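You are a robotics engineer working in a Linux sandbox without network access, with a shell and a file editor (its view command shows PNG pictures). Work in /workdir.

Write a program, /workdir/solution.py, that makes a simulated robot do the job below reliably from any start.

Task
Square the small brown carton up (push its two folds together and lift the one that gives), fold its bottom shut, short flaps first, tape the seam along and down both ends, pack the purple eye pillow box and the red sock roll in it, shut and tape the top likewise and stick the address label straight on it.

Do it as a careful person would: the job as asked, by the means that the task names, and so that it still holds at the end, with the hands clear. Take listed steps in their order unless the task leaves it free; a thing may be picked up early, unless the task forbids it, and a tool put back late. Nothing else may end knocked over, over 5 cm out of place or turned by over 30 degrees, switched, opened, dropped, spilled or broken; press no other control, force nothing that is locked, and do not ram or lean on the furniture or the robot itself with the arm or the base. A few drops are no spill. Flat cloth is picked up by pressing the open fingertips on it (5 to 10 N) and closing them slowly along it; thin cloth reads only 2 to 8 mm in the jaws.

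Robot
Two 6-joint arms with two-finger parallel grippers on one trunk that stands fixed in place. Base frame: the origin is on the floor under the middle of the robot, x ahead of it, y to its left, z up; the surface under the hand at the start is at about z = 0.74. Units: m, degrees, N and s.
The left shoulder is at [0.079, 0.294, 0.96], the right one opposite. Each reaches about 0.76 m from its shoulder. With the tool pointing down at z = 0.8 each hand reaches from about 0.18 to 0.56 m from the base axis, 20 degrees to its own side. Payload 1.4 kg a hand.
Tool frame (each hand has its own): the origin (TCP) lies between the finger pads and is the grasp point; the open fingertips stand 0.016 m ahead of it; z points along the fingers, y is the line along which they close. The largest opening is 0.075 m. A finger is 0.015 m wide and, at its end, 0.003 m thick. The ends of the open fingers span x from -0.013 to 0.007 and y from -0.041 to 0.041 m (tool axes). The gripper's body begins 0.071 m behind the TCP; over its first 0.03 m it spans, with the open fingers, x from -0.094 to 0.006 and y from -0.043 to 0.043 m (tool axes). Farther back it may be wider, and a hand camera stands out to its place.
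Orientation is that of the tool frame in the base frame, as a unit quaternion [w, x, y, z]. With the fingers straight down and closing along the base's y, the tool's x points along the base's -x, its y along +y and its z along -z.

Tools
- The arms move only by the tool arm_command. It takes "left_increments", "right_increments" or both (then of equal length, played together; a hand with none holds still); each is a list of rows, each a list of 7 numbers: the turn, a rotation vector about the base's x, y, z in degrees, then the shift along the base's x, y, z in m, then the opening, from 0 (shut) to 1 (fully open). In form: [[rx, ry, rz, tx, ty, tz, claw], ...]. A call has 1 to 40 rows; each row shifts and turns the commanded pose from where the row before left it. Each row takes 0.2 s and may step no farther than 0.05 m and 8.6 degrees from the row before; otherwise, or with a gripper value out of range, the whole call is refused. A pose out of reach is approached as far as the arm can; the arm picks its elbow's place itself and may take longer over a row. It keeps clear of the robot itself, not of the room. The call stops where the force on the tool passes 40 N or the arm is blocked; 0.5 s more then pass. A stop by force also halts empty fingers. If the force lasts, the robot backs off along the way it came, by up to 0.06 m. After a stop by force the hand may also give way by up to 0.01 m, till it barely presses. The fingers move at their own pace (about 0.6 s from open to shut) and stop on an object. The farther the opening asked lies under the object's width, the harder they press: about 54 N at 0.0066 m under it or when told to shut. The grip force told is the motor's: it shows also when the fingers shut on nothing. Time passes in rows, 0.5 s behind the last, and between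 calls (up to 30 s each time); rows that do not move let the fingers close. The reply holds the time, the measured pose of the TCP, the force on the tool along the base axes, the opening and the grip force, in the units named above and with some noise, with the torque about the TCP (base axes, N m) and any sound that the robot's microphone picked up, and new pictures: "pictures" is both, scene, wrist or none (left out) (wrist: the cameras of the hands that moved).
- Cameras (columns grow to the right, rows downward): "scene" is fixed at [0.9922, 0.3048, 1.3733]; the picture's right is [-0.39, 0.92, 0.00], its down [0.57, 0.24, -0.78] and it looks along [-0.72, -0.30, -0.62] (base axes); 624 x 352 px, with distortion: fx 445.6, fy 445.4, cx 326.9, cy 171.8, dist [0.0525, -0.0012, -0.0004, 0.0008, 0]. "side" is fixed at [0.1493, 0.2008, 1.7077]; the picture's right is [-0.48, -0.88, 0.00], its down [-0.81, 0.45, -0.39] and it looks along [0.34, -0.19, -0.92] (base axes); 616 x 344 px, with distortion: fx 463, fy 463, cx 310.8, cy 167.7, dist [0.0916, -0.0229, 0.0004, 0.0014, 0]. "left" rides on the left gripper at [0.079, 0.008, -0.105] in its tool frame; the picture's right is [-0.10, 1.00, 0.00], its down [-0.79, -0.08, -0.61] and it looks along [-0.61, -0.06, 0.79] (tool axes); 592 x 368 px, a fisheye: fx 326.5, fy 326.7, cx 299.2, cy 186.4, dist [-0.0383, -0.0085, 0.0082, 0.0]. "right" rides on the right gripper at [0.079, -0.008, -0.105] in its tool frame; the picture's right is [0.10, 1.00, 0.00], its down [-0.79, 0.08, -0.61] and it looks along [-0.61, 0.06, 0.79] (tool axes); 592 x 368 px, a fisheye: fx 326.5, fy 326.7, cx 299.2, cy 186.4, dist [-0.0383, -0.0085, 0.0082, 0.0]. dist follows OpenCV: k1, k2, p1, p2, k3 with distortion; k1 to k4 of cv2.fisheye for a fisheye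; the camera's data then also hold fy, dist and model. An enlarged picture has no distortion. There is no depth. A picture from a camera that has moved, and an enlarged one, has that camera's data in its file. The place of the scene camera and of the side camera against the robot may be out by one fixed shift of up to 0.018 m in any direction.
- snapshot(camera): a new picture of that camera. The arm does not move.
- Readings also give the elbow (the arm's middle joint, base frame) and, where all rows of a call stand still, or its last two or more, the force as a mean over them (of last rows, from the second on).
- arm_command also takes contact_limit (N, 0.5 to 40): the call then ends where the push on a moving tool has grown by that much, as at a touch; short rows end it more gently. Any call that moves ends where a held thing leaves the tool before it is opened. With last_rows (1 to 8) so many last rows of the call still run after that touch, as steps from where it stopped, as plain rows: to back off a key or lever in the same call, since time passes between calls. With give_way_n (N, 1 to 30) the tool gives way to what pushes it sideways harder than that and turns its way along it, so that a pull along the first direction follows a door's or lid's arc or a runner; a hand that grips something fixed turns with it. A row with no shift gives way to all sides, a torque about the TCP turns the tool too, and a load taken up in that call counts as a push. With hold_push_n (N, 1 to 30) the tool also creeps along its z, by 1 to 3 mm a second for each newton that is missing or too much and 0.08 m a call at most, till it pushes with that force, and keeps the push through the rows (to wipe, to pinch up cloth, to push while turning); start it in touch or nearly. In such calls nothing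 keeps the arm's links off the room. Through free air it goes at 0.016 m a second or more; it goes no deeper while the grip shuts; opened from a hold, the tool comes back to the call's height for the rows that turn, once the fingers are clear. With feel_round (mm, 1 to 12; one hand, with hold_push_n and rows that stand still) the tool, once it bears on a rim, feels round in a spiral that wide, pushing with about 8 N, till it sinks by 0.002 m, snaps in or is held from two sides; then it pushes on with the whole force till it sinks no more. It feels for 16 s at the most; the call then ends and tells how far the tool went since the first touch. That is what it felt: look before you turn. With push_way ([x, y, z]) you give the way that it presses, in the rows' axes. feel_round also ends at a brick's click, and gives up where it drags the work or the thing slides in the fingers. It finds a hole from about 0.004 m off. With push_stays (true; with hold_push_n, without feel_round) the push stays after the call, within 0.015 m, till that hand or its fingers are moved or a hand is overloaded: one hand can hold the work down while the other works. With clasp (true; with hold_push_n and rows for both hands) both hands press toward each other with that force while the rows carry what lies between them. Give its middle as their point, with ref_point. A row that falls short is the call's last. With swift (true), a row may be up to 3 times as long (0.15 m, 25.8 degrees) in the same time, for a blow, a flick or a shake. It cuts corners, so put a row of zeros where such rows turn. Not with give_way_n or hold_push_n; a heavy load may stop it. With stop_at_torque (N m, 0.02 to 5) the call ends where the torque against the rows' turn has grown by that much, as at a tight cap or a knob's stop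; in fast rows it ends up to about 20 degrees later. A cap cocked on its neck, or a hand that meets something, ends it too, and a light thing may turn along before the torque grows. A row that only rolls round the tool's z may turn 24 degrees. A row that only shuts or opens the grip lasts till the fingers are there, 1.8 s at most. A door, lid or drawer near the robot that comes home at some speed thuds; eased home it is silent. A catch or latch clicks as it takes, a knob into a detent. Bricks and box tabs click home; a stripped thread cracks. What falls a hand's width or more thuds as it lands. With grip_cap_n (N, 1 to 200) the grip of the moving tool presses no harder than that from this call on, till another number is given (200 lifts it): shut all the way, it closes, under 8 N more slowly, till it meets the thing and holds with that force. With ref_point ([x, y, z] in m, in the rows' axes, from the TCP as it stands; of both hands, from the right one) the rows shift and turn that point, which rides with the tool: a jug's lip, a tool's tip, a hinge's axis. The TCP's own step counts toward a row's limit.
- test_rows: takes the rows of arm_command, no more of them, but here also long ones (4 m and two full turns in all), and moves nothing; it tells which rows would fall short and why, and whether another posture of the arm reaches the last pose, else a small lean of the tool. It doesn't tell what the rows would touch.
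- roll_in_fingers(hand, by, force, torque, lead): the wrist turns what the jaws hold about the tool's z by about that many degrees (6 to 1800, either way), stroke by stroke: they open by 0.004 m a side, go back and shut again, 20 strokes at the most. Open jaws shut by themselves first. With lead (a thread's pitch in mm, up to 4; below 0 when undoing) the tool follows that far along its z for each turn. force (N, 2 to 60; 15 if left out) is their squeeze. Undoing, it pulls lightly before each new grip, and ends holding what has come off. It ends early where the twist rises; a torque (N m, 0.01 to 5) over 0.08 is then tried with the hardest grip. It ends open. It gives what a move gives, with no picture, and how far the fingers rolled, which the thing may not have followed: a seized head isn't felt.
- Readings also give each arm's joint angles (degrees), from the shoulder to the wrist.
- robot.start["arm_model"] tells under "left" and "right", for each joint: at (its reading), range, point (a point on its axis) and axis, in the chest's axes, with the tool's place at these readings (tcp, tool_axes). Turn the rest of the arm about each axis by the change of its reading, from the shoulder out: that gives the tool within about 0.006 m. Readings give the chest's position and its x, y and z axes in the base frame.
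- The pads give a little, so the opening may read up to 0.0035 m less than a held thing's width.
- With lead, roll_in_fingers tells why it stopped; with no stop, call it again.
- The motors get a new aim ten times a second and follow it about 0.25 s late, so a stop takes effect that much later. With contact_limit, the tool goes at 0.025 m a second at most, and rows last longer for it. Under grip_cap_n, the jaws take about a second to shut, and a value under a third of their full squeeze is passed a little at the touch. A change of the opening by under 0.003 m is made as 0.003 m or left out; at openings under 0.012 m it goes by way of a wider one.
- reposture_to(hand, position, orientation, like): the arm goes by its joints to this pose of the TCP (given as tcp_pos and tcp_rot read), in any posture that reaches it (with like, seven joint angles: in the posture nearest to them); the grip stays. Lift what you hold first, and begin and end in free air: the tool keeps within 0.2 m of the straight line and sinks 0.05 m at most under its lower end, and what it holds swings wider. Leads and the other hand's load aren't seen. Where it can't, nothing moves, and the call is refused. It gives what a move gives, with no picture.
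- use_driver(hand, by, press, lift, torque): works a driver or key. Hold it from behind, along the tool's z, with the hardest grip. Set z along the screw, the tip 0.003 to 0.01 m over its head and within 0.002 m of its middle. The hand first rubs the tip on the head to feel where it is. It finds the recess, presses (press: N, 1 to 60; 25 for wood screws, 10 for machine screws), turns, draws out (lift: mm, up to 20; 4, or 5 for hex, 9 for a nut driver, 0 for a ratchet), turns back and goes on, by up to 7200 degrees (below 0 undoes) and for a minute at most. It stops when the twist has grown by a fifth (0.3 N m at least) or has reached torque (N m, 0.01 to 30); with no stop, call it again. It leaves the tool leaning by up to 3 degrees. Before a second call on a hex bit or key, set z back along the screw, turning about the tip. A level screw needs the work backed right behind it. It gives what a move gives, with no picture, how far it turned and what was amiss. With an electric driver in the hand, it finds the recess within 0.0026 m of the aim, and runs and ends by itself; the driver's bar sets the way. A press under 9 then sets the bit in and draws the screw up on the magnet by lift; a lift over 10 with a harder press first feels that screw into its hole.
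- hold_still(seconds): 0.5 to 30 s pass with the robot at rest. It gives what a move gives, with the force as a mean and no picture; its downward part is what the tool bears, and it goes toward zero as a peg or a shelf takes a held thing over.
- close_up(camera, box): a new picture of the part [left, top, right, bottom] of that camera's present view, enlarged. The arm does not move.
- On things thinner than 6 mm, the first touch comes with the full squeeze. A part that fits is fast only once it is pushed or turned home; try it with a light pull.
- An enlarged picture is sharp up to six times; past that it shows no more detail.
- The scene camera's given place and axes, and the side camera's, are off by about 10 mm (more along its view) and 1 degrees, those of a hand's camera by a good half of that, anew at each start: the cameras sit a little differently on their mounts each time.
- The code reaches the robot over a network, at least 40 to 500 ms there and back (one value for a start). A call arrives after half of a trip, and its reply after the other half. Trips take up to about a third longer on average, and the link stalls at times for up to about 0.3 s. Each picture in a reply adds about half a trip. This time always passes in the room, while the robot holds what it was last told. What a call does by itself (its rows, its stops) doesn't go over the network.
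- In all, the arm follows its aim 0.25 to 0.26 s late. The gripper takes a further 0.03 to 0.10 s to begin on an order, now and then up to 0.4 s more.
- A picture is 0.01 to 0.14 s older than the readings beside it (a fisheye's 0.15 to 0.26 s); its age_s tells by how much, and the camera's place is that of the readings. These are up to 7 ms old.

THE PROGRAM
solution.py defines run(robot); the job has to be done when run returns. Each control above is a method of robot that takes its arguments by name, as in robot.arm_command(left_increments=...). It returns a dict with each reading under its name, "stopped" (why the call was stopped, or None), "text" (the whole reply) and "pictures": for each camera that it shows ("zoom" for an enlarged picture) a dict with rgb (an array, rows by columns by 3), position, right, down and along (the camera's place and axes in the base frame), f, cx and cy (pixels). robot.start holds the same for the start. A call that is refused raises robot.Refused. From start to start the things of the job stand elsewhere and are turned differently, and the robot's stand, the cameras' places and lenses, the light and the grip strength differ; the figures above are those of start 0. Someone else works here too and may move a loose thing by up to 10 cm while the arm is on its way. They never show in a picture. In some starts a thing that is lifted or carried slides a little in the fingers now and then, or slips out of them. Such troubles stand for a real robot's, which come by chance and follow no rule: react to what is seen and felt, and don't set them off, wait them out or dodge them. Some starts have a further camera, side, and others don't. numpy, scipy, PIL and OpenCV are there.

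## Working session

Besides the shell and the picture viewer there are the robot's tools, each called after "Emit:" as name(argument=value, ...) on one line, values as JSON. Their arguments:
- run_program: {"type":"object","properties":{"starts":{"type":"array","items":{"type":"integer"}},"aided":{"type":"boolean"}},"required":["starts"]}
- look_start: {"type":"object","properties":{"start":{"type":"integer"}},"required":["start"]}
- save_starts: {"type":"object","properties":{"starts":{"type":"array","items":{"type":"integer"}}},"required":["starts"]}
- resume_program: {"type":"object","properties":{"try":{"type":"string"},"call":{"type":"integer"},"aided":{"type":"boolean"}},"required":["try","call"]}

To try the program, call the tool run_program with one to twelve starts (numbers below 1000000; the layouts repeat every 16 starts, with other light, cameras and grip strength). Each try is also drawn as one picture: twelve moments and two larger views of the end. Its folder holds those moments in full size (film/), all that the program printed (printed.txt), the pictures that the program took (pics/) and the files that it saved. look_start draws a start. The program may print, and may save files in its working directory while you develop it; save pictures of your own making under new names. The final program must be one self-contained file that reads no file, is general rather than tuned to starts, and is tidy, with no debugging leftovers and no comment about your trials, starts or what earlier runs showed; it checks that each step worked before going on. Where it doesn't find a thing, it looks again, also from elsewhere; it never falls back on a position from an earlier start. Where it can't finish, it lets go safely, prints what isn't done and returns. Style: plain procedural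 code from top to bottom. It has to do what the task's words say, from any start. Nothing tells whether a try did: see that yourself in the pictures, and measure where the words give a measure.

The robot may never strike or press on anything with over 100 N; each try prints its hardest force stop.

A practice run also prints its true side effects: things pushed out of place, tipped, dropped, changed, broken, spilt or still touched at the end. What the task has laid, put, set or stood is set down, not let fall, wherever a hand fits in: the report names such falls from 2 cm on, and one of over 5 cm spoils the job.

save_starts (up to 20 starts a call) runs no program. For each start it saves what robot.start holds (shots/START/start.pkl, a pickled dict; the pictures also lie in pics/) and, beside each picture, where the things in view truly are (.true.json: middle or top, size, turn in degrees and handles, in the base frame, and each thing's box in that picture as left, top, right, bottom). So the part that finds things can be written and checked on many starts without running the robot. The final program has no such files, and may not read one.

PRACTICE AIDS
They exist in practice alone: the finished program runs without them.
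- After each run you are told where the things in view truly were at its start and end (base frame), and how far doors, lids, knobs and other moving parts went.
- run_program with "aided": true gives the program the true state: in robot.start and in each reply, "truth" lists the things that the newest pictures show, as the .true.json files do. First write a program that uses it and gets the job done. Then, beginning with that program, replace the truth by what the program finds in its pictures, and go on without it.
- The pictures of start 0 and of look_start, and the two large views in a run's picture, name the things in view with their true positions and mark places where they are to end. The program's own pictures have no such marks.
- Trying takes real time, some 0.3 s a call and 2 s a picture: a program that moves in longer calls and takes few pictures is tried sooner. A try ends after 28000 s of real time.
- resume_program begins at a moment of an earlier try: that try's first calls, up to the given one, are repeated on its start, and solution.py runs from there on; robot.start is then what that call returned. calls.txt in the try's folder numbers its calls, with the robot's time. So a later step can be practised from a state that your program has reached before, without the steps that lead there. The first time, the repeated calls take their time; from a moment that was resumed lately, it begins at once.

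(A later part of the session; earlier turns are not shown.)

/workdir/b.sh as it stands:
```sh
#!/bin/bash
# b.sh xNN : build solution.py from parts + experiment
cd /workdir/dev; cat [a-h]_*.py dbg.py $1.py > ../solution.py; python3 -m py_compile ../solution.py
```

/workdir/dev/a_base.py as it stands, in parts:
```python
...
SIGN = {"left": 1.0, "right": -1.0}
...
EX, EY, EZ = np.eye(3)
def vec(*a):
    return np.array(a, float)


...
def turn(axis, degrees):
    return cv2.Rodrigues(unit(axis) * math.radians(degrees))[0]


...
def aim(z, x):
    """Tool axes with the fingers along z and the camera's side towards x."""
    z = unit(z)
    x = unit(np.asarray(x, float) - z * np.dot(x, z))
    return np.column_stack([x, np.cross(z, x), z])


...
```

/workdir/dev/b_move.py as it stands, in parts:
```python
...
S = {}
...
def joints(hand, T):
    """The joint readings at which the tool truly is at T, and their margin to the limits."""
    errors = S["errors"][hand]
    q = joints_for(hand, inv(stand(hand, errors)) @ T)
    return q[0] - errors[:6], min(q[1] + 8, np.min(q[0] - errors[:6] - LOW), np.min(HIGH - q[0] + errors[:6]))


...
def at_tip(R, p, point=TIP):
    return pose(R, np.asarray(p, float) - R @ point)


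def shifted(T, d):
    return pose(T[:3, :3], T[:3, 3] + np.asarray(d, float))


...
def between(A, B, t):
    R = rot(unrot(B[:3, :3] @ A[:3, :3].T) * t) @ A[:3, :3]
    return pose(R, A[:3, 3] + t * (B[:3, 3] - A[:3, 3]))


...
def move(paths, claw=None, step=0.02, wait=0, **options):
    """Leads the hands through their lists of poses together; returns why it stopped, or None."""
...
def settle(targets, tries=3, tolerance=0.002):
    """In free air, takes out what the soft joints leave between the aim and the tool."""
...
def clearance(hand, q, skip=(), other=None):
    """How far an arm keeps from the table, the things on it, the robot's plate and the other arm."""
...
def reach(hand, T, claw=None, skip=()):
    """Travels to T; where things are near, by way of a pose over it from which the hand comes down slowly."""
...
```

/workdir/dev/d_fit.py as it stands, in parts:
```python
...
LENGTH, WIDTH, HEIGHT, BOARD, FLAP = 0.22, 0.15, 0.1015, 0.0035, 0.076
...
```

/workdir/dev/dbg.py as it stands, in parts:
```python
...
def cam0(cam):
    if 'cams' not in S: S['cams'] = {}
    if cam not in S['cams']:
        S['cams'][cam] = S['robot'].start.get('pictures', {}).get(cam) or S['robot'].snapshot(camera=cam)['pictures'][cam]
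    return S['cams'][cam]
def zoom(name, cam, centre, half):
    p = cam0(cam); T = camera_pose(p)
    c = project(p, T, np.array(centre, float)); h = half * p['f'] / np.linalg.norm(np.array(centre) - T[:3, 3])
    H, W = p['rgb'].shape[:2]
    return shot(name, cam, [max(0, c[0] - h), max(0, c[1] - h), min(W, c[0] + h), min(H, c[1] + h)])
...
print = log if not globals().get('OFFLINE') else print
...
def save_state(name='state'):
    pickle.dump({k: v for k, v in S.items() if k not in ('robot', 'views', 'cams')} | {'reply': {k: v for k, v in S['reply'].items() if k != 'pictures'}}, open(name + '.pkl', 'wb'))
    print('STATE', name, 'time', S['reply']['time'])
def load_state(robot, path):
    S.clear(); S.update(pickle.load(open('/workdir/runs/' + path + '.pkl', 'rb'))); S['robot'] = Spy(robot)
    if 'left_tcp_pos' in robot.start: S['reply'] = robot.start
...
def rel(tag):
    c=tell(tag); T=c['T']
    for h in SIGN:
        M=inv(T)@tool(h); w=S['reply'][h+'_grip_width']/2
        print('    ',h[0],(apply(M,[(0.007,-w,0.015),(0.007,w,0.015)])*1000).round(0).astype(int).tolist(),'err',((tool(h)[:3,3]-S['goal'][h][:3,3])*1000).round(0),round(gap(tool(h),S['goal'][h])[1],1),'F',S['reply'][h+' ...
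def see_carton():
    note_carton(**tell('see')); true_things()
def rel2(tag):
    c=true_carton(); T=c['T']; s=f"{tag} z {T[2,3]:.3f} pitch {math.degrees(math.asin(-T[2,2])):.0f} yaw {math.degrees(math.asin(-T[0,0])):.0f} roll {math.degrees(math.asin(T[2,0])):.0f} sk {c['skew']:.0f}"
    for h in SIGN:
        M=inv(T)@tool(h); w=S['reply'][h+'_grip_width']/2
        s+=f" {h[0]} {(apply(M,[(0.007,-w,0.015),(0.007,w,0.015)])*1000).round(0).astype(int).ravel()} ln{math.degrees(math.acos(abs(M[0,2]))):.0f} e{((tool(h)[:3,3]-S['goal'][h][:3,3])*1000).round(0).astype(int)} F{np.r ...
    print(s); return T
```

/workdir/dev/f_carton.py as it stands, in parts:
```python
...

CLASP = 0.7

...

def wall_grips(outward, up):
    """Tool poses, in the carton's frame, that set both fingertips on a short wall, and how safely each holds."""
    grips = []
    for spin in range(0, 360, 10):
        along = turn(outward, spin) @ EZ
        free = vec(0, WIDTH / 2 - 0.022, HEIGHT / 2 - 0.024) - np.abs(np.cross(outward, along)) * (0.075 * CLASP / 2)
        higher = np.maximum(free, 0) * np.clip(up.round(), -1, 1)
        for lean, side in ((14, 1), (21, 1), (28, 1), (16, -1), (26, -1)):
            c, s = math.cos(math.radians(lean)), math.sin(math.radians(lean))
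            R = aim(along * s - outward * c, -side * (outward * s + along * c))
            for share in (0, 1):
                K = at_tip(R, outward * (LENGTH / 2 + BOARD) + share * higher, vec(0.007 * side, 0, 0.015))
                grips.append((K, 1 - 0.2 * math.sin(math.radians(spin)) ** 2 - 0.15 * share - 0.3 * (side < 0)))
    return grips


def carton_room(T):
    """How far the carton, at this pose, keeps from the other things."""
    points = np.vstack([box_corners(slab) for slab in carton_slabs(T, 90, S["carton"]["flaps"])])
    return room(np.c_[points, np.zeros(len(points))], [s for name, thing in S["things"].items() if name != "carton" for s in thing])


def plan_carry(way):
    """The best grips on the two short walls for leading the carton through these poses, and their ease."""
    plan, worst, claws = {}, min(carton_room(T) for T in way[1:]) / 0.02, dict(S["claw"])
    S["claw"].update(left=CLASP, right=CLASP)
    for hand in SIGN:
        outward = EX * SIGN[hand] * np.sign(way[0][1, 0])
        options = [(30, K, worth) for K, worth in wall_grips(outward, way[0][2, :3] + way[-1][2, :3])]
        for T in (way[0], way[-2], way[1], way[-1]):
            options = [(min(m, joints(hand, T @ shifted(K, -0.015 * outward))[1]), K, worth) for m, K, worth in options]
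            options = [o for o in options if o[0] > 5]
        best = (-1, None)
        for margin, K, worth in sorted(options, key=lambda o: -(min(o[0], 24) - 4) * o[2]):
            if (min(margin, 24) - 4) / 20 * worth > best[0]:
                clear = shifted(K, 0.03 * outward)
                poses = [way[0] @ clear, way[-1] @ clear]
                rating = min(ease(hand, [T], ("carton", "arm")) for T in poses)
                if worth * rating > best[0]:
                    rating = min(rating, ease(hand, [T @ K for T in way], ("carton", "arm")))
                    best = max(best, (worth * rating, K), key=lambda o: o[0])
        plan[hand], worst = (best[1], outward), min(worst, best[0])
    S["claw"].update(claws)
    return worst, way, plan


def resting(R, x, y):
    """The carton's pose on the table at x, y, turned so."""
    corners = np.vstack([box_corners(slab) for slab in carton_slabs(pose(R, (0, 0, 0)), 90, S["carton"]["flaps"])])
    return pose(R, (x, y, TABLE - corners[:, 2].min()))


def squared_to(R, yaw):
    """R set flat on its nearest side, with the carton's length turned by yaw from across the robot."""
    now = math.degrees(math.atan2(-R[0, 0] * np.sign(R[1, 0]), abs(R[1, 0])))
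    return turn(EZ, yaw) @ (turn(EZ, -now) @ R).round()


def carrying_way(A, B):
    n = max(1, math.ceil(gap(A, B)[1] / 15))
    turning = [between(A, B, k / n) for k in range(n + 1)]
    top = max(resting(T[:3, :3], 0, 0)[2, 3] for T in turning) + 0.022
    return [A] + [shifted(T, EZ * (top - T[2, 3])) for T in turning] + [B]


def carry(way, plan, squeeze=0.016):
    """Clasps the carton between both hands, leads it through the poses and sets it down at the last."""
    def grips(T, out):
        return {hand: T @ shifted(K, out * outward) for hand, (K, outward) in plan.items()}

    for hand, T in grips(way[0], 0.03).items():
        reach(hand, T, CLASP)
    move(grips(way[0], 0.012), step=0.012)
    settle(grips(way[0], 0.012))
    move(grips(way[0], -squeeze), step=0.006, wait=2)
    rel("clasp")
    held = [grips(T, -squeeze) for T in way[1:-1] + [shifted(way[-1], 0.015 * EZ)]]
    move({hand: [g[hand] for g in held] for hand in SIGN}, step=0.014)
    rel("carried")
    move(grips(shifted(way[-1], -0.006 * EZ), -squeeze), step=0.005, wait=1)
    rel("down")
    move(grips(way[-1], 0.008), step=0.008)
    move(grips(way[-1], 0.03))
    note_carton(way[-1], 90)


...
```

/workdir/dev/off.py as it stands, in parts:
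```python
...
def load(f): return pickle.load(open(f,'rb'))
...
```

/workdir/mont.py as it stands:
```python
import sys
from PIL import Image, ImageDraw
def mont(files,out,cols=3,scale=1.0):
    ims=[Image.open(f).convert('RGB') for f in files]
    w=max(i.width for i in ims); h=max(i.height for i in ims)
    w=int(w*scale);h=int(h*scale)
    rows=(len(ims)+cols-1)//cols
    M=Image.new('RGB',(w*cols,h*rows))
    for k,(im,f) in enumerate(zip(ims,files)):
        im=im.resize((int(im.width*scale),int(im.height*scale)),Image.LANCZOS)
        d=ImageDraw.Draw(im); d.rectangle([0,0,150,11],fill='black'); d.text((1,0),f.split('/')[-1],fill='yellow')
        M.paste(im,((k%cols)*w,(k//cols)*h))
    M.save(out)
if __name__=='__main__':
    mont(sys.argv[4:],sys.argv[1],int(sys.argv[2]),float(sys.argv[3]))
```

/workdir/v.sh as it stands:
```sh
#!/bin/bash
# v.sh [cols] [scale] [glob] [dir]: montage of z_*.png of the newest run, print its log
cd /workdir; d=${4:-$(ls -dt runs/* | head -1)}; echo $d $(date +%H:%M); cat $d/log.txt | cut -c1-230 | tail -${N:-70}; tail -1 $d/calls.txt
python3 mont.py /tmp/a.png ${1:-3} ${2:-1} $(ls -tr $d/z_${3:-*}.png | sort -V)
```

```bash
cd /workdir; ./v.sh 1 1
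```

```text
runs/030_start0 21:54
see t 129.7 at [0.435 0.021 0.819] x [ 0.01  1.   -0.  ] z [ 1.   -0.01 -0.  ] skew 90.5 [ 0. -0.  0. -0.  0.  1.  0. -0.]
left [[-0.47, 0.0, -0.88, 0.13], [0.3, -0.94, -0.16, 0.03], [-0.83, -0.34, 0.44, -0.02]]
right [[0.47, 0.0, 0.88, -0.13], [0.44, 0.87, -0.23, 0.03], [-0.76, 0.5, 0.41, -0.01]]
STATE state time 144.0
clasp z 0.819 pitch -0 yaw -2 roll 0 sk 90 l [111  55 -11 110   5 -28] ln33 e[12 14  2] F[1 9 1] r [-111    8  -26 -111   54    0] ln29 e[  9 -12   0] F[-1 -9  3]
0.01 z 0.821 pitch 0 yaw -1 roll 1 sk 90 l [112  55 -11 111   5 -28] ln33 e[12 14 -4] F[ 1  8 -5] r [-110    8  -26 -110   54    0] ln31 e[ 11 -13  -8] F[ 2 -7 -4]
0.02 z 0.829 pitch 4 yaw -1 roll 1 sk 91 l [113  56 -14 112   5 -29] ln32 e[11 14 -3] F[ 1  7 -5] r [-109    8  -26 -109   55   -3] ln32 e[ 12 -13 -10] F[ 2 -8 -4]
0.03 z 0.839 pitch 4 yaw -1 roll 2 sk 91 l [113  56 -14 112   5 -29] ln32 e[12 14 -3] F[ 1  8 -5] r [-109    8  -26 -109   55   -3] ln32 e[ 13 -13 -10] F[ 2 -7 -4]
0.04 z 0.848 pitch 4 yaw -1 roll 2 sk 91 l [114  56 -15 112   5 -29] ln32 e[13 14 -3] F[ 1  7 -4] r [-109    8  -26 -108   55   -3] ln33 e[ 14 -13 -11] F[ 1 -8 -4]
0.05 z 0.858 pitch 4 yaw -1 roll 2 sk 91 l [114  56 -15 112   5 -29] ln32 e[13 14 -3] F[ 2  8 -3] r [-109    8  -26 -108   55   -3] ln33 e[ 14 -13 -12] F[ 3 -8 -5]
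way 0 0.911 z 0.899 pitch 4 yaw -1 roll 3 sk 92 l [116  56 -15 113   5 -29] ln32 e[11 13 -3] F[ 2  7 -2] r [-107    8  -27 -106   55   -3] ln33 e[ 11 -13 -15] F[ 0 -7 -4]
way 1 0.911 z 0.819 pitch 0 yaw -2 roll 0 sk 89 l [102 144   0 101 101 -31] ln30 e[-1 -1 -1] F[ 0  0 -3] r [-91  96 -24 -90 133  13] ln28 e[  0   2 -11] F[ 0  1 -3]
way 2 0.911 z 0.819 pitch 0 yaw -2 roll 0 sk 89 l [102 141   6 101 107 -35] ln29 e[-1 -1 -2] F[-1 -1 -2] r [-91 105 -28 -90 132  18] ln28 e[-1  3 -7] F[-2 -1 -1]
way 3 0.911 z 0.819 pitch 0 yaw -2 roll 0 sk 89 l [102 142  11 100 119 -37] ln29 e[-1 -1  6] F[-3 -1  1] r [-90 114 -29 -89 129  21] ln28 e[-1  3 -2] F[-6  1  0]
103 164.1 s snapshot
```

```bash
cd /workdir; grep -n " 144.0 s" runs/030_start0/calls.txt; cat > dev/x21.py <<'E'
def run(robot):
    load_state(robot,'030_start0/state'); cam0('scene'); way,plan=S['way'],S['plan']; A=way[0]
    squeeze=0.016
    def grips(T, out):
        return {hand: T @ shifted(K, out * outward) for hand, (K, outward) in plan.items()}
    move(grips(way[0], -squeeze), step=0.006, wait=2); rel2('clasp')
    move(grips(way[1], -squeeze), step=0.01); rel2('up')
    for k in range(1,12):
        move(grips(between(way[1],way[3],k/10), -squeeze), step=0.01); T=rel2(f'turn {3*k}')
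        if k in (1,3): zoom(k,'scene',A[:3,3]+(0,0,0.08),0.22)
        if T[2,3]<0.83: break
E
./b.sh x21
```

```text
72:72 144.0 s arm_command
```

Emit:
resume_program(try="030_start0", call=71, aided=true)

```text
start 0: the program ran to its end; ended at 153 s after 14 calls; force stops 0; side effects: none; picture: runs/031_start0/film.png
truly, at the start (base frame, m): small brown carton middle [0.44, 0.015, 0.742], turned -90.0 degrees; purple eye pillow box middle [0.338, 0.28, 0.758], turned -84.0 degrees; small brown carton inside top [0.395, 0.015, 0.818], turned -90.0 degrees; red sock roll middle [0.37, -0.32, 0.76], turned -86.0 degrees; address label middle [0.52, 0.305, 0.815], turned -90.0 degrees; small brown carton back bottom flap middle [0.351, -0.135, 0.751], turned to 0.0 degrees (shut 90.0, open 0.0); small brown carton back wall middle [0.44, -0.135, 0.751], turned to 178.0 degrees (shut 90.0, open 0.0); small brown carton front bottom flap middle [0.351, 0.015, 0.742], turned to 0.0 degrees (shut 90.0, open 0.0); small brown carton left bottom flap middle [0.355, 0.05, 0.748], turned to 0.0 degrees (shut 90.0, open 0.0); small brown carton left wall middle [0.44, 0.05, 0.748], turned to 2.0 degrees (shut 90.0, open 0.0); label feeder middle [0.546, 0.305, 0.777], turned -90.0 degrees; small brown carton back top flap middle [0.529, -0.135, 0.751], turned to 0.0 degrees (shut 90.0, open 0.0); small brown carton right top flap middle [0.525, -0.17, 0.744], turned to -0.0 degrees (shut 90.0, open 0.0); small brown carton left top flap middle [0.525, 0.05, 0.748], turned to 0.0 degrees (shut 90.0, open 0.0); small brown carton front top flap middle [0.529, 0.015, 0.742], turned to 0.0 degrees (shut 90.0, open 0.0); red tape gun middle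 [0.459, -0.448, 0.769], turned 5.0 degrees
truly, at the end (base frame, m): small brown carton middle [0.412, 0.005, 0.742], turned -99.0 degrees; purple eye pillow box middle [0.338, 0.28, 0.758], turned -84.0 degrees; red sock roll middle [0.37, -0.32, 0.76], turned -86.0 degrees; address label middle [0.52, 0.305, 0.815], turned -90.0 degrees; small brown carton back wall middle [0.412, 0.005, 0.895], turned to 90.0 degrees (shut 90.0, open 0.0); small brown carton back top flap middle [0.5, -0.01, 0.895], turned to 0.1 degrees (shut 90.0, open 0.0); small brown carton right wall middle [0.394, -0.106, 0.819], turned to 90.0 degrees (shut 90.0, open 0.0); small brown carton left wall middle [0.43, 0.115, 0.819], turned to 90.0 degrees (shut 90.0, open 0.0); small brown carton right top flap middle [0.477, -0.12, 0.818], turned to 0.0 degrees (shut 90.0, open 0.0); small brown carton left bottom flap middle [0.347, 0.129, 0.819], turned to 0.0 degrees (shut 90.0, open 0.0); small brown carton back bottom flap middle [0.324, 0.019, 0.895], turned to 0.2 degrees (shut 90.0, open 0.0); small brown carton left top flap middle [0.514, 0.1, 0.819], turned to 1.3 degrees (shut 90.0, open 0.0); small brown carton right bottom flap middle [0.31, -0.092, 0.818], turned to -0.0 degrees (shut 90.0, open 0.0); small brown carton front top flap middle [0.5, -0.01, 0.743], turned to 1.2 degrees (shut 90.0, open 0.0); small brown carton front bottom flap middle [0.324, 0.019, 0.742], turned to 0.8 degrees (shut 90.0, open 0.0); label feeder middle [0.546, 0.305, 0.777], turned -90.0 degrees
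truly, parts that move: small brown carton back bottom flap turns from 90 (shut) to 0 (open) degrees: 0 at the start, 0 to 0.2 on the way, 0.2 at the end; small brown carton back wall turns from 90 (shut) to 0 (open) degrees: 178 at the start, 86.8 to 178 on the way, 90 at the end; small brown carton front bottom flap turns from 90 (shut) to 0 (open) degrees: 0 at the start, 0 to 0.8 on the way, 0.8 at the end; small brown carton left bottom flap turns from 90 (shut) to 0 (open) degrees: 0 at the start, 0 to 0 on the way, 0 at the end; small brown carton left wall turns from 90 (shut) to 0 (open) degrees: 2 at the start, 2 to 93.2 on the way, 90 at the end; small brown carton back top flap turns from 90 (shut) to 0 (open) degrees: 0 at the start, 0 to 0.1 on the way, 0.1 at the end; small brown carton right top flap turns from 90 (shut) to 0 (open) degrees: -0 at the start, -0 to -0 on the way, 0 at the end; small brown carton left top flap turns from 90 (shut) to 0 (open) degrees: 0 at the start, 0 to 1.3 on the way, 1.3 at the end
```

```bash
cd /workdir; ./v.sh 2 1
```

```text
runs/031_start0 21:55
clasp z 0.819 pitch -0 yaw -2 roll -0 sk 91 l [112  52 -12 111   2 -30] ln33 e[11 15 -1] F[ 0  9 -1] r [-110    9  -26 -110   55    0] ln29 e[ 10 -12   2] F[ -1 -10   3]
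up z 0.893 pitch 19 yaw -2 roll 3 sk 93 l [117  53 -29 114   0 -30] ln34 e[12 13 -6] F[ 2  7 -3] r [-107    8  -26 -105   60  -14] ln32 e[ 11 -13 -14] F[ 1 -6 -4]
turn 3 z 0.889 pitch 24 yaw -2 roll 2 sk 93 l [118  53 -30 114   0 -30] ln33 e[ 9 13 -9] F[ 0  7 -3] r [-106    8  -26 -104   60  -16] ln33 e[  9 -13 -17] F[-1 -8 -3]
turn 6 z 0.819 pitch -0 yaw -9 roll 0 sk 90 l [114 139   0 110  91 -23] ln38 e[ 1 -1 -7] F[ 3 -1 -4] r [-80  92   8 -75 135  39] ln22 e[  1   1 -11] F[-1  0 -2]
85 152.5 s snapshot
```

```bash
cd /workdir
cat > dev/x21.py <<'E'
def grip(hand,spin,lean,side,y,z,cant=0):
    outward=EX*SIGN[hand]; along=turn(outward,spin*SIGN[hand])@EZ; c,s=math.cos(math.radians(lean)),math.sin(math.radians(lean))
    R=aim(along*s-outward*c,-side*(outward*s+along*c)); R=turn(along,cant)@R
    return at_tip(R,outward*(LENGTH/2+BOARD)+(0,y,z),vec(0.005*side,0,0.015))
def run(robot):
    load_state(robot,'030_start0/state'); cam0('scene'); way,plan=S['way'],S['plan']; A=way[0]
    def grips(T, out):
        return {hand: T @ shifted(K, out * outward) for hand, (K, outward) in plan.items()}
    move(grips(A, -0.014), step=0.006, wait=2)
    move(grips(shifted(A,(0,-0.065,0)), -0.014), step=0.006, wait=2); rel2('slid')
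    move(grips(shifted(A,(0,-0.065,0)), 0.02), step=0.006); see_carton(); A=S['carton']['T']; save_state()
    def G(T,out,lean,spin=20): return {h:T@shifted(grip(h,spin,lean,1,0.015,-0.02),out*EX*SIGN[h]) for h in SIGN}
    print([(joints(h,T)[1],clearance(h,joints(h,T)[0],('carton','arm'))) for h,T in G(A,0.015,15).items()])
    move(G(A,0.015,15),{h:0 for h in SIGN},step=0.012); settle(G(A,0.015,15))
    move(G(A,-0.016,15), step=0.006, wait=2); rel2('clasp')
    for z in (0.03,0.06,0.09):
        move(G(shifted(A,z*EZ),-0.016,15), step=0.008); rel2(z)
    zoom(0,'scene',A[:3,3]+(0,0,0.08),0.22)
    for lean in range(19,50,4):
        move(G(shifted(A,z*EZ),-0.016,lean), step=0.008); T=rel2(lean)
        if T[2,3]<0.83: break
E
./b.sh x21
```

```text
(no output)
```

Emit:
resume_program(try="030_start0", call=72, aided=true)

```text
start 0: the program ran to its end; ended at 177 s after 44 calls; force stops 0; side effects: none; picture: runs/032_start0/film.png
truly, at the start (base frame, m): small brown carton middle [0.44, 0.015, 0.742], turned -90.0 degrees; purple eye pillow box middle [0.338, 0.28, 0.758], turned -84.0 degrees; small brown carton inside top [0.395, 0.015, 0.818], turned -90.0 degrees; red sock roll middle [0.37, -0.32, 0.76], turned -86.0 degrees; address label middle [0.52, 0.305, 0.815], turned -90.0 degrees; small brown carton back bottom flap middle [0.351, -0.135, 0.751], turned to 0.0 degrees (shut 90.0, open 0.0); small brown carton back wall middle [0.44, -0.135, 0.751], turned to 178.0 degrees (shut 90.0, open 0.0); small brown carton front bottom flap middle [0.351, 0.015, 0.742], turned to 0.0 degrees (shut 90.0, open 0.0); small brown carton left bottom flap middle [0.355, 0.05, 0.748], turned to 0.0 degrees (shut 90.0,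 open 0.0); small brown carton left wall middle [0.44, 0.05, 0.748], turned to 2.0 degrees (shut 90.0, open 0.0); label feeder middle [0.546, 0.305, 0.777], turned -90.0 degrees; small brown carton back top flap middle [0.529, -0.135, 0.751], turned to 0.0 degrees (shut 90.0, open 0.0); small brown carton right top flap middle [0.525, -0.17, 0.744], turned to -0.0 degrees (shut 90.0, open 0.0); small brown carton left top flap middle [0.525, 0.05, 0.748], turned to 0.0 degrees (shut 90.0, open 0.0); small brown carton front top flap middle [0.529, 0.015, 0.742], turned to 0.0 degrees (shut 90.0, open 0.0); red tape gun middle [0.459, -0.448, 0.769], turned 5.0 degrees
truly, at the end (base frame, m): small brown carton middle [0.431, -0.008, 0.742], turned -84.0 degrees; purple eye pillow box middle [0.338, 0.28, 0.758], turned -84.0 degrees; red sock roll middle [0.37, -0.32, 0.76], turned -86.0 degrees; address label middle [0.52, 0.305, 0.815], turned -90.0 degrees; small brown carton back wall middle [0.434, -0.027, 0.894], turned to 97.5 degrees (shut 90.0, open 0.0); small brown carton left wall middle [0.42, 0.094, 0.818], turned to 82.5 degrees (shut 90.0, open 0.0); small brown carton right wall middle [0.445, -0.128, 0.818], turned to 82.5 degrees (shut 90.0, open 0.0); small brown carton right bottom flap middle [0.361, -0.138, 0.818], turned to 0.0 degrees (shut 90.0, open 0.0); small brown carton left bottom flap middle [0.336, 0.084, 0.818], turned to -0.0 degrees (shut 90.0, open 0.0); small brown carton back bottom flap middle [0.345, -0.037, 0.894], turned to 0.1 degrees (shut 90.0, open 0.0); small brown carton left top flap middle [0.505, 0.103, 0.818], turned to 1.3 degrees (shut 90.0, open 0.0); small brown carton back top flap middle [0.522, -0.017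, 0.894], turned to 0.1 degrees (shut 90.0, open 0.0); small brown carton right top flap middle [0.53, -0.119, 0.818], turned to 0.0 degrees (shut 90.0, open 0.0); small brown carton front bottom flap middle [0.343, -0.018, 0.742], turned to 0.9 degrees (shut 90.0, open 0.0); small brown carton front top flap middle [0.52, 0.002, 0.742], turned to 0.9 degrees (shut 90.0, open 0.0); label feeder middle [0.546, 0.305, 0.777], turned -90.0 degrees
truly, parts that move: small brown carton back bottom flap turns from 90 (shut) to 0 (open) degrees: 0 at the start, 0 to 0.1 on the way, 0.1 at the end; small brown carton back wall turns from 90 (shut) to 0 (open) degrees: 178 at the start, 89.5 to 178 on the way, 97.5 at the end; small brown carton front bottom flap turns from 90 (shut) to 0 (open) degrees: 0 at the start, 0 to 0.9 on the way, 0.9 at the end; small brown carton left bottom flap turns from 90 (shut) to 0 (open) degrees: 0 at the start, 0 to 0 on the way, -0 at the end; small brown carton left wall turns from 90 (shut) to 0 (open) degrees: 2 at the start, 2 to 90.5 on the way, 82.5 at the end; small brown carton back top flap turns from 90 (shut) to 0 (open) degrees: 0 at the start, 0 to 0.1 on the way, 0.1 at the end; small brown carton right top flap turns from 90 (shut) to 0 (open) degrees: -0 at the start, -0 to -0 on the way, 0 at the end; small brown carton left top flap turns from 90 (shut) to 0 (open) degrees: 0 at the start, 0 to 1.3 on the way, 1.3 at the end
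```

```bash
cd /workdir; ./v.sh 2 1
```

```text
runs/032_start0 21:57
slid z 0.819 pitch -0 yaw -0 roll 0 sk 88 l [109  55 -11 108   5 -29] ln32 e[11 14  2] F[-2  8  3] r [-113    6  -27 -114   52   -2] ln31 e[12 -9 -2] F[ 0 -4  0]
see t 152.1 at [ 0.442 -0.043  0.819] x [0. 1. 0.] z [ 1. -0.  0.] skew 88.9 [ 0. -0.  0. -0.  0.  1.  0. -0.]
STATE state time 152.1
[(np.float64(13.595910591008973), np.float64(0.0009987852948285456)), (np.float64(6.365395168676116), np.float64(-0.004560103773238788))]
clasp z 0.819 pitch -0 yaw -1 roll 0 sk 89 l [110  16 -24 110  16 -24] ln17 e[ 6 16  0] F[-2  9  2] r [-112   17  -21 -112   17  -21] ln15 e[  6 -13   1] F[ 1 -9  1]
0.03 z 0.838 pitch 2 yaw -2 roll -0 sk 89 l [110  16 -24 110  16 -24] ln18 e[  7  16 -10] F[ 2  8 -4] r [-112   17  -22 -112   17  -22] ln15 e[  4 -12  -8] F[  2 -10  -1]
0.06 z 0.869 pitch 2 yaw -2 roll 0 sk 89 l [110  16 -24 110  16 -24] ln19 e[ 8 15 -9] F[ 2  6 -4] r [-112   17  -21 -112   17  -21] ln14 e[  4 -12  -8] F[ 2 -7 -5]
0.09 z 0.900 pitch 2 yaw -2 roll -0 sk 89 l [110  16 -24 110  16 -24] ln19 e[ 9 16 -9] F[ 3  8 -5] r [-112   16  -22 -112   16  -22] ln14 e[  5 -12  -6] F[ 3 -8 -3]
19 z 0.899 pitch 4 yaw -3 roll 0 sk 89 l [110  15 -25 110  15 -25] ln24 e[11 17 -9] F[ 4  6 -5] r [-112   17  -22 -112   17  -22] ln18 e[  5 -11  -8] F[ 3 -8 -3]
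23 z 0.897 pitch 5 yaw -2 roll -1 sk 89 l [109  16 -23 109  16 -23] ln28 e[ 12  17 -12] F[ 5  6 -5] r [-112   16  -22 -112   16  -22] ln22 e[  5 -11  -8] F[ 0 -8 -2]
27 z 0.897 pitch 5 yaw -2 roll 0 sk 89 l [109  16 -24 109  16 -24] ln32 e[ 13  17 -10] F[ 4  8 -2] r [-112   17  -22 -112   17  -22] ln27 e[  7 -11 -10] F[ 3 -8 -3]
31 z 0.896 pitch 5 yaw -2 roll -0 sk 89 l [109  16 -24 109  16 -24] ln37 e[ 13  17 -11] F[ 3  7 -4] r [-112   17  -22 -112   17  -22] ln31 e[  7 -11  -9] F[ 3 -8 -3]
35 z 0.896 pitch 7 yaw -2 roll -0 sk 89 l [110  16 -24 110  16 -24] ln40 e[ 13  17 -11] F[ 2  7 -4] r [-112   16  -22 -112   16  -22] ln36 e[  8 -11  -9] F[ 2 -7  0]
39 z 0.895 pitch 9 yaw -2 roll -0 sk 89 l [109  16 -24 109  16 -24] ln44 e[ 13  16 -10] F[ 3  5 -5] r [-112   16  -22 -112   16  -22] ln40 e[  8 -12  -9] F[ 3 -6 -3]
43 z 0.819 pitch -0 yaw 6 roll -0 sk 82 l [ 63 101  -3  63 101  -3] ln36 e[ 1  2 -5] F[ 3 -1 -2] r [-128   99  -27 -128   99  -27] ln48 e[ 0  1 -6] F[ 2 -1 -3]
116 176.6 s snapshot
```

```bash
cd /workdir
python3 - <<'E'
s=open('dev/f_carton.py').read()
a=s.index('def wall_grips'); b=s.index('def carton_room')
s=s[:a]+'''def wall_grips(outward, up):
    """Tool poses, in the carton's frame, that set the shut fingers on a short wall, and how safely each holds."""
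    grips = []
    for spin in range(0, 360, 10):
        along = turn(outward, spin) @ EZ
        for lean in (14, 23, 32):
            c, s = math.cos(math.radians(lean)), math.sin(math.radians(lean))
            R = aim(along * s - outward * c, -outward * s - along * c)
            grips.append((at_tip(R, outward * (LENGTH / 2 + BOARD) + up, vec(0.005, 0, 0.015)), 1 - lean / 200))
    return grips


'''+s[b:]
s=s.replace("CLASP = 0.7","CLASP = 0.0")
s=s.replace("wall_grips(outward, way[0][2, :3] + way[-1][2, :3])","wall_grips(outward, np.clip((way[0][2, :3] + way[-1][2, :3]).round(), -1, 1) * (0, 0.022, 0.016))")
s=s.replace('    rel("clasp")','    rel2("clasp")').replace('    rel("carried")','    rel2("carried")').replace('    rel("down")','    rel2("down")')
open('dev/f_carton.py','w').write(s)
E
./b.sh x16
```

```text
(no output)
```

Emit:
resume_program(try="019_start0", call=61, aided=true)

```text
start 0: the program ran to its end; ended at 158 s after 23 calls; force stops 0; side effects: mail carton back is still touched; picture: runs/033_start0/film.png
truly, at the start (base frame, m): small brown carton middle [0.44, 0.015, 0.742], turned -90.0 degrees; purple eye pillow box middle [0.338, 0.28, 0.758], turned -84.0 degrees; small brown carton inside top [0.395, 0.015, 0.818], turned -90.0 degrees; red sock roll middle [0.37, -0.32, 0.76], turned -86.0 degrees; address label middle [0.52, 0.305, 0.815], turned -90.0 degrees; small brown carton back bottom flap middle [0.351, -0.135, 0.751], turned to 0.0 degrees (shut 90.0, open 0.0); small brown carton back wall middle [0.44, -0.135, 0.751], turned to 178.0 degrees (shut 90.0, open 0.0); small brown carton front bottom flap middle [0.351, 0.015, 0.742], turned to 0.0 degrees (shut 90.0, open 0.0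); small brown carton left bottom flap middle [0.355, 0.05, 0.748], turned to 0.0 degrees (shut 90.0, open 0.0); small brown carton left wall middle [0.44, 0.05, 0.748], turned to 2.0 degrees (shut 90.0, open 0.0); label feeder middle [0.546, 0.305, 0.777], turned -90.0 degrees; small brown carton back top flap middle [0.529, -0.135, 0.751], turned to 0.0 degrees (shut 90.0, open 0.0); small brown carton right top flap middle [0.525, -0.17, 0.744], turned to -0.0 degrees (shut 90.0, open 0.0); small brown carton left top flap middle [0.525, 0.05, 0.748], turned to 0.0 degrees (shut 90.0, open 0.0); small brown carton front top flap middle [0.529, 0.015, 0.742], turned to 0.0 degrees (shut 90.0, open 0.0); red tape gun middle [0.459, -0.448, 0.769], turned 5.0 degrees
truly, at the end (base frame, m): small brown carton middle [0.429, 0.041, 0.742], turned -78.0 degrees; purple eye pillow box middle [0.338, 0.28, 0.758], turned -84.0 degrees; small brown carton inside top [0.384, 0.032, 0.819], turned -78.0 degrees; red sock roll middle [0.37, -0.32, 0.76], turned -86.0 degrees; address label middle [0.52, 0.305, 0.815], turned -90.0 degrees; small brown carton right wall middle [0.456, -0.098, 0.813], turned to 66.5 degrees (shut 90.0, open 0.0); small brown carton left wall middle [0.411, 0.121, 0.814], turned to 66.5 degrees (shut 90.0, open 0.0); small brown carton left top flap middle [0.494, 0.138, 0.815], turned to 1.3 degrees (shut 90.0, open 0.0); small brown carton right bottom flap middle [0.373, -0.115, 0.811], turned to 0.0 degrees (shut 90.0, open 0.0); small brown carton back wall middle [0.439, -0.018, 0.884], turned to 113.5 degrees (shut 90.0, open 0.0); small brown carton right top flap middle [0.539, -0.08, 0.814], turned to 0.0 degrees (shut 90.0, open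 0.0); small brown carton back bottom flap middle [0.352, -0.036, 0.882], turned to 0.1 degrees (shut 90.0, open 0.0); small brown carton left bottom flap middle [0.328, 0.104, 0.813], turned to 0.0 degrees (shut 90.0, open 0.0); small brown carton back top flap middle [0.526, 0.0, 0.885], turned to 0.1 degrees (shut 90.0, open 0.0); small brown carton front top flap middle [0.516, 0.059, 0.745], turned to 1.3 degrees (shut 90.0, open 0.0); label feeder middle [0.546, 0.305, 0.777], turned -90.0 degrees
truly, parts that move: small brown carton back bottom flap turns from 90 (shut) to 0 (open) degrees: 0 at the start, 0 to 0.1 on the way, 0.1 at the end; small brown carton back wall turns from 90 (shut) to 0 (open) degrees: 178 at the start, 89.5 to 178 on the way, 113.5 at the end; small brown carton front bottom flap turns from 90 (shut) to 0 (open) degrees: 0 at the start, 0 to 1.2 on the way, 1.2 at the end; small brown carton left bottom flap turns from 90 (shut) to 0 (open) degrees: 0 at the start, 0 to 0 on the way, 0 at the end; small brown carton left wall turns from 90 (shut) to 0 (open) degrees: 2 at the start, 2 to 90.5 on the way, 66.5 at the end; small brown carton back top flap turns from 90 (shut) to 0 (open) degrees: 0 at the start, 0 to 0.1 on the way, 0.1 at the end; small brown carton right top flap turns from 90 (shut) to 0 (open) degrees: -0 at the start, -0 to -0 on the way, 0 at the end; small brown carton left top flap turns from 90 (shut) to 0 (open) degrees: 0 at the start, 0 to 1.3 on the way, 1.3 at the end
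```

```bash
cd /workdir; ./v.sh 1 1
```

```text
runs/033_start0 21:59
see t 129.7 at [0.435 0.021 0.819] x [ 0.01  1.   -0.  ] z [ 1.   -0.01 -0.  ] skew 90.5 [ 0. -0.  0. -0.  0.  1.  0. -0.]
here 0.2660187356331009
tip 0.2660187356331009
clasp z 0.819 pitch -0 yaw -2 roll 0 sk 90 l [110  24 -17 110  24 -17] ln37 e[14 16  1] F[-1  9  2] r [-111   22  -18 -111   22  -18] ln24 e[  9 -12  -1] F[-2 -9  3]
carried z 0.819 pitch 0 yaw 14 roll -0 sk 83 l [67 89 33 67 89 33] ln38 e[ 2 -2  9] F[-1  0  3] r [-115   89  -13 -115   89  -13] ln20 e[1 3 8] F[ 0 -1  4]
down z 0.820 pitch 1 yaw 14 roll -0 sk 81 l [64 89 33 64 89 33] ln34 e[ 7 -4 28] F[-1  1  7] r [-119   87  -13 -119   87  -13] ln16 e[ 6  0 28] F[-3 -3  8]
see t 157.6 at [0.428 0.041 0.819] x [-0.2   0.98  0.  ] z [0.98 0.2  0.01] skew 66.6 [0. 0. 0. 0. 1. 1. 0. 0.]
24.029271602630615
STATE state time 157.6
84 158.3 s close_up
```

```bash
cd /workdir; cat > dev/x21.py <<'E'
def run(robot):
    load_state(robot,'032_start0/state'); cam0('scene'); S['mat']=(0.44,-0.062); see_carton()
    A=S['carton']['T']; R = turn(EY, 90) @ squared_to(A[:3, :3], 0)
    ends = [resting(R, max(S["mat"][0] - 0.05, A[0, 3] - back), A[1, 3]) for back in (0.02, 0.06)]
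    rating,way,plan=max((plan_carry(carrying_way(A, B)) for B in ends), key=lambda p: p[0])
    squeeze=0.026
    def grips(T, out):
        return {hand: T @ shifted(K, out * outward) for hand, (K, outward) in plan.items()}
    print(rating)
    for hand, T in grips(way[0], 0.03).items():
        reach(hand, T, CLASP)
    move(grips(way[0], 0.012), step=0.012)
    settle(grips(way[0], 0.012)); S['way']=way; S['plan']=plan; save_state()
    move(grips(way[0], -squeeze), step=0.006, wait=2); rel2('clasp')
    for k in range(len(way)-1):
      for t in (0.5,1):
        move(grips(between(way[k],way[k+1],t), -squeeze), step=0.01); T=rel2(f'way {k}')
      if T[2,3]<0.83: break
E
./b.sh x21; grep " 152.1 s" runs/032_start0/calls.txt
```

```text
78 152.1 s arm_command
```

Emit:
resume_program(try="032_start0", call=78, aided=true)

```text
start 0: the program ran to its end; ended at 169 s after 19 calls; force stops 0; side effects: none; picture: runs/034_start0/film.png
truly, at the start (base frame, m): small brown carton middle [0.44, 0.015, 0.742], turned -90.0 degrees; purple eye pillow box middle [0.338, 0.28, 0.758], turned -84.0 degrees; small brown carton inside top [0.395, 0.015, 0.818], turned -90.0 degrees; red sock roll middle [0.37, -0.32, 0.76], turned -86.0 degrees; address label middle [0.52, 0.305, 0.815], turned -90.0 degrees; small brown carton back bottom flap middle [0.351, -0.135, 0.751], turned to 0.0 degrees (shut 90.0, open 0.0); small brown carton back wall middle [0.44, -0.135, 0.751], turned to 178.0 degrees (shut 90.0, open 0.0); small brown carton front bottom flap middle [0.351, 0.015, 0.742], turned to 0.0 degrees (shut 90.0, open 0.0); small brown carton left bottom flap middle [0.355, 0.05, 0.748], turned to 0.0 degrees (shut 90.0, open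 0.0); small brown carton left wall middle [0.44, 0.05, 0.748], turned to 2.0 degrees (shut 90.0, open 0.0); label feeder middle [0.546, 0.305, 0.777], turned -90.0 degrees; small brown carton back top flap middle [0.529, -0.135, 0.751], turned to 0.0 degrees (shut 90.0, open 0.0); small brown carton right top flap middle [0.525, -0.17, 0.744], turned to -0.0 degrees (shut 90.0, open 0.0); small brown carton left top flap middle [0.525, 0.05, 0.748], turned to 0.0 degrees (shut 90.0, open 0.0); small brown carton front top flap middle [0.529, 0.015, 0.742], turned to 0.0 degrees (shut 90.0, open 0.0); red tape gun middle [0.459, -0.448, 0.769], turned 5.0 degrees
truly, at the end (base frame, m): small brown carton middle [0.452, 0.025, 0.742], turned -92.0 degrees; purple eye pillow box middle [0.338, 0.28, 0.758], turned -84.0 degrees; red sock roll middle [0.37, -0.32, 0.76], turned -86.0 degrees; address label middle [0.52, 0.305, 0.815], turned -90.0 degrees; small brown carton back wall middle [0.45, -0.022, 0.888], turned to 108.6 degrees (shut 90.0, open 0.0); small brown carton back bottom flap middle [0.361, -0.019, 0.888], turned to 0.0 degrees (shut 90.0, open 0.0); small brown carton right wall middle [0.447, -0.11, 0.814], turned to 71.4 degrees (shut 90.0, open 0.0); small brown carton left wall middle [0.455, 0.113, 0.815], turned to 71.4 degrees (shut 90.0, open 0.0); small brown carton right bottom flap middle [0.362, -0.107, 0.814], turned to -0.0 degrees (shut 90.0, open 0.0); small brown carton left bottom flap middle [0.37, 0.116, 0.815], turned to 0.0 degrees (shut 90.0, open 0.0); small brown carton back top flap middle [0.539, -0.025, 0.888], turned to 0.0 degrees (shut 90.0, open 0.0); small brown carton right top flap middle [0.532, -0.113, 0.814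], turned to -0.0 degrees (shut 90.0, open 0.0); small brown carton left top flap middle [0.54, 0.109, 0.815], turned to 1.3 degrees (shut 90.0, open 0.0); small brown carton front bottom flap middle [0.363, 0.028, 0.742], turned to 0.3 degrees (shut 90.0, open 0.0); small brown carton front top flap middle [0.541, 0.022, 0.742], turned to 1.0 degrees (shut 90.0, open 0.0); label feeder middle [0.546, 0.305, 0.777], turned -90.0 degrees
truly, parts that move: small brown carton back bottom flap turns from 90 (shut) to 0 (open) degrees: 0 at the start, 0 to 0 on the way, 0 at the end; small brown carton back wall turns from 90 (shut) to 0 (open) degrees: 178 at the start, 89.5 to 178 on the way, 108.6 at the end; small brown carton front bottom flap turns from 90 (shut) to 0 (open) degrees: 0 at the start, 0 to 0.3 on the way, 0.3 at the end; small brown carton left bottom flap turns from 90 (shut) to 0 (open) degrees: 0 at the start, 0 to 0 on the way, 0 at the end; small brown carton left wall turns from 90 (shut) to 0 (open) degrees: 2 at the start, 2 to 90.5 on the way, 71.4 at the end; small brown carton back top flap turns from 90 (shut) to 0 (open) degrees: 0 at the start, 0 to 0 on the way, 0 at the end; small brown carton right top flap turns from 90 (shut) to 0 (open) degrees: -0 at the start, -0 to -0 on the way, -0 at the end; small brown carton left top flap turns from 90 (shut) to 0 (open) degrees: 0 at the start, 0 to 1.3 on the way, 1.3 at the end
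```

```bash
cd /workdir; ./v.sh 1 1 2>/dev/null
```

```text
runs/034_start0 22:00
see t 152.1 at [ 0.442 -0.043  0.819] x [0. 1. 0.] z [ 1. -0.  0.] skew 88.9 [ 0. -0.  0. -0.  0.  1.  0. -0.]
0.14997956707851534
STATE state time 161.6
clasp z 0.819 pitch -0 yaw -2 roll 0 sk 89 l [107  24 -20 107  24 -20] ln40 e[21 24  1] F[-3 13  5] r [-111   23  -18 -111   23  -18] ln26 e[ 15 -21   0] F[  0 -13   2]
way 0 z 0.842 pitch 0 yaw -2 roll -13 sk 46 l [  1  37 -17   1  37 -17] ln45 e[ 12  11 -10] F[ 3  3 -6] r [-185   -8  -16 -185   -8  -16] ln23 e[  7  -7 -10] F[ 2 -4 -4]
way 0 z 0.819 pitch -0 yaw -2 roll -0 sk 71 l [ 19 108 -27  19 108 -27] ln35 e[ 1  2 -7] F[ 2 -1 -4] r [-155  106  -20 -155  106  -20] ln22 e[ 3  1 -8] F[ 2  1 -4]
97 169.0 s snapshot
```

```bash
cd /workdir
cat dev/off.py dev/t11.py; python3 - <<'E'
import json,glob
for s in range(16):
    d={}
    for f in glob.glob(f'/workdir/shots/{s}/pics/*.true.json'):
        j=json.load(open(f))
        for t in (j if isinstance(j,list) else j.get('things',j)): d[t['name']]=t
    g=lambda n:next(((round(t['centre'][0],2),round(t['centre'][1],2),int(t.get('yaw',0))) for k,t in d.items() if k.endswith(n)),None)
    print(s,'C',g('brown carton'),'box',g('pillow box'),'sock',g('sock roll'),'feed',g('feeder'),'gun',g('tape gun'),'leaf',g('leaflet'))
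E
```

```text
import glob,pickle,sys,os,json
OFFLINE=True
for _f in sorted(glob.glob('/workdir/dev/[a-h]_*.py'))+['/workdir/dev/dbg.py']: exec(compile(open(_f).read(),_f,'exec'))
def load(f): return pickle.load(open(f,'rb'))
def sheet(ims,cols,out='/tmp/a.png',scale=1):
    ims=[cv2.resize(i,None,fx=scale,fy=scale) if scale!=1 else i for i in ims]
    h=max(i.shape[0] for i in ims); w=max(i.shape[1] for i in ims)
    M=np.zeros((h*((len(ims)+cols-1)//cols),w*cols,3),np.uint8)
    for k,i in enumerate(ims):
        if i.ndim==2: i=np.dstack([i]*3)
        M[(k//cols)*h:(k//cols)*h+i.shape[0],(k%cols)*w:(k%cols)*w+i.shape[1]]=i
    cv2.imwrite(out,M[...,::-1])
from off import *
ROLLER=vec(0.141,-0.0495,0)
def gun_at(p,f,g):
    f=unit(f); u=-EZ*math.cos(math.radians(g))-f*math.sin(math.radians(g)); w=np.cross(EZ,f); R=np.column_stack([u,np.cross(w,u),w])
    return pose(R,np.array(p)-R@ROLLER)
def path(c,f): return [(c-f*0.127-EZ*0.06,-10),(c-f*0.127+EZ*0.01,-8),(c+EZ*0.012,20),(c+f*0.127+EZ*0.01,46),(c+f*0.127-EZ*0.06,46),(c+f*0.13-EZ*0.06,25)]
if __name__=='__main__':
  for hand in ('right','left'):
   for flip in (1,-1):
    for beta in (-40,-20,0,20,40,60):
      b=math.radians(beta); H=pose(aim((math.sin(b),0,-math.cos(b)),-EX*flip*math.cos(b)-EZ*flip*math.sin(b)),vec(-0.055,-0.0165,-0.007))
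      best=[]
      for cy in np.arange(-0.12,0.13,0.06):
        for yaw in range(-180,180,15):
            f=turn(EZ,yaw)@-EX; m=99
            for top in (0.918,0.845):
              for p,g in path(vec(0.43,cy,top),f):
                m=min(m,joints_for(hand,gun_at(p,f,g)@H)[1])
                if m<-30: break
              if m<-30: break
            best.append((round(m),float(round(cy,2)),yaw))
      best.sort(reverse=True); print(hand,flip,beta,[x for x in best[:8] if x[0]>-20])
0 C (0.44, 0.01, -90) box (0.34, 0.28, -84) sock (0.37, -0.32, -86) feed (0.55, 0.3, -90) gun (0.46, -0.45, 5) leaf None
1 C (0.48, -0.01, -100) box (0.43, 0.22, 174) sock (0.42, -0.3, -84) feed (0.6, 0.33, -94) gun None leaf None
2 C (0.38, 0.13, -89) box (0.36, 0.34, 92) sock (0.37, -0.18, -87) feed None gun None leaf None
3 C (0.43, 0.14, -114) box (0.37, 0.35, -47) sock (0.46, -0.2, -94) feed (0.57, 0.44, -113) gun None leaf None
4 C (0.44, 0.01, -90) box (0.4, 0.3, -106) sock (0.37, -0.32, -86) feed None gun None leaf None
5 C (0.49, 0.08, -99) box (0.43, 0.28, -179) sock (0.44, -0.25, -108) feed (0.55, 0.35, -80) gun None leaf None
6 C (0.44, 0.07, -90) box (0.33, 0.35, 143) sock (0.35, -0.27, -105) feed (0.55, 0.35, -90) gun None leaf (0.72, 0.07, -90)
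7 C (0.55, 0.17, -109) box (0.54, 0.47, 68) sock (0.5, -0.16, -109) feed None gun None leaf None
8 C (0.42, 0.06, -82) box (0.33, 0.27, -22) sock (0.33, -0.27, 106) feed (0.51, 0.32, -78) gun (0.43, -0.42, 6) leaf (0.74, -0.01, -84)
9 C (0.37, 0.18, -90) box (0.37, 0.39, 14) sock (0.39, -0.14, -99) feed (0.53, 0.44, -90) gun (0.48, -0.31, 26) leaf None
10 C (0.4, 0.05, -76) box (0.33, 0.25, 46) sock (0.47, -0.28, -69) feed (0.48, 0.28, -86) gun None leaf None
11 C None box (0.39, 0.29, 25) sock (0.4, -0.26, -85) feed (0.54, 0.36, -100) gun None leaf None
12 C (0.47, 0.12, -69) box (0.52, 0.32, 91) sock (0.38, -0.16, 64) feed None gun (0.5, -0.29, 1) leaf None
13 C (0.39, 0.04, -70) box (0.31, 0.26, 169) sock (0.46, -0.31, -52) feed (0.5, 0.3, -119) gun None leaf None
14 C (0.4, 0.16, -96) box (0.42, 0.46, 153) sock (0.41, -0.16, 87) feed (0.59, 0.48, -79) gun None leaf None
15 C (0.32, 0.04, -80) box (0.31, 0.28, 47) sock (0.43, -0.25, -85) feed (0.49, 0.34, -108) gun None leaf (0.66, -0.05, -90)
```

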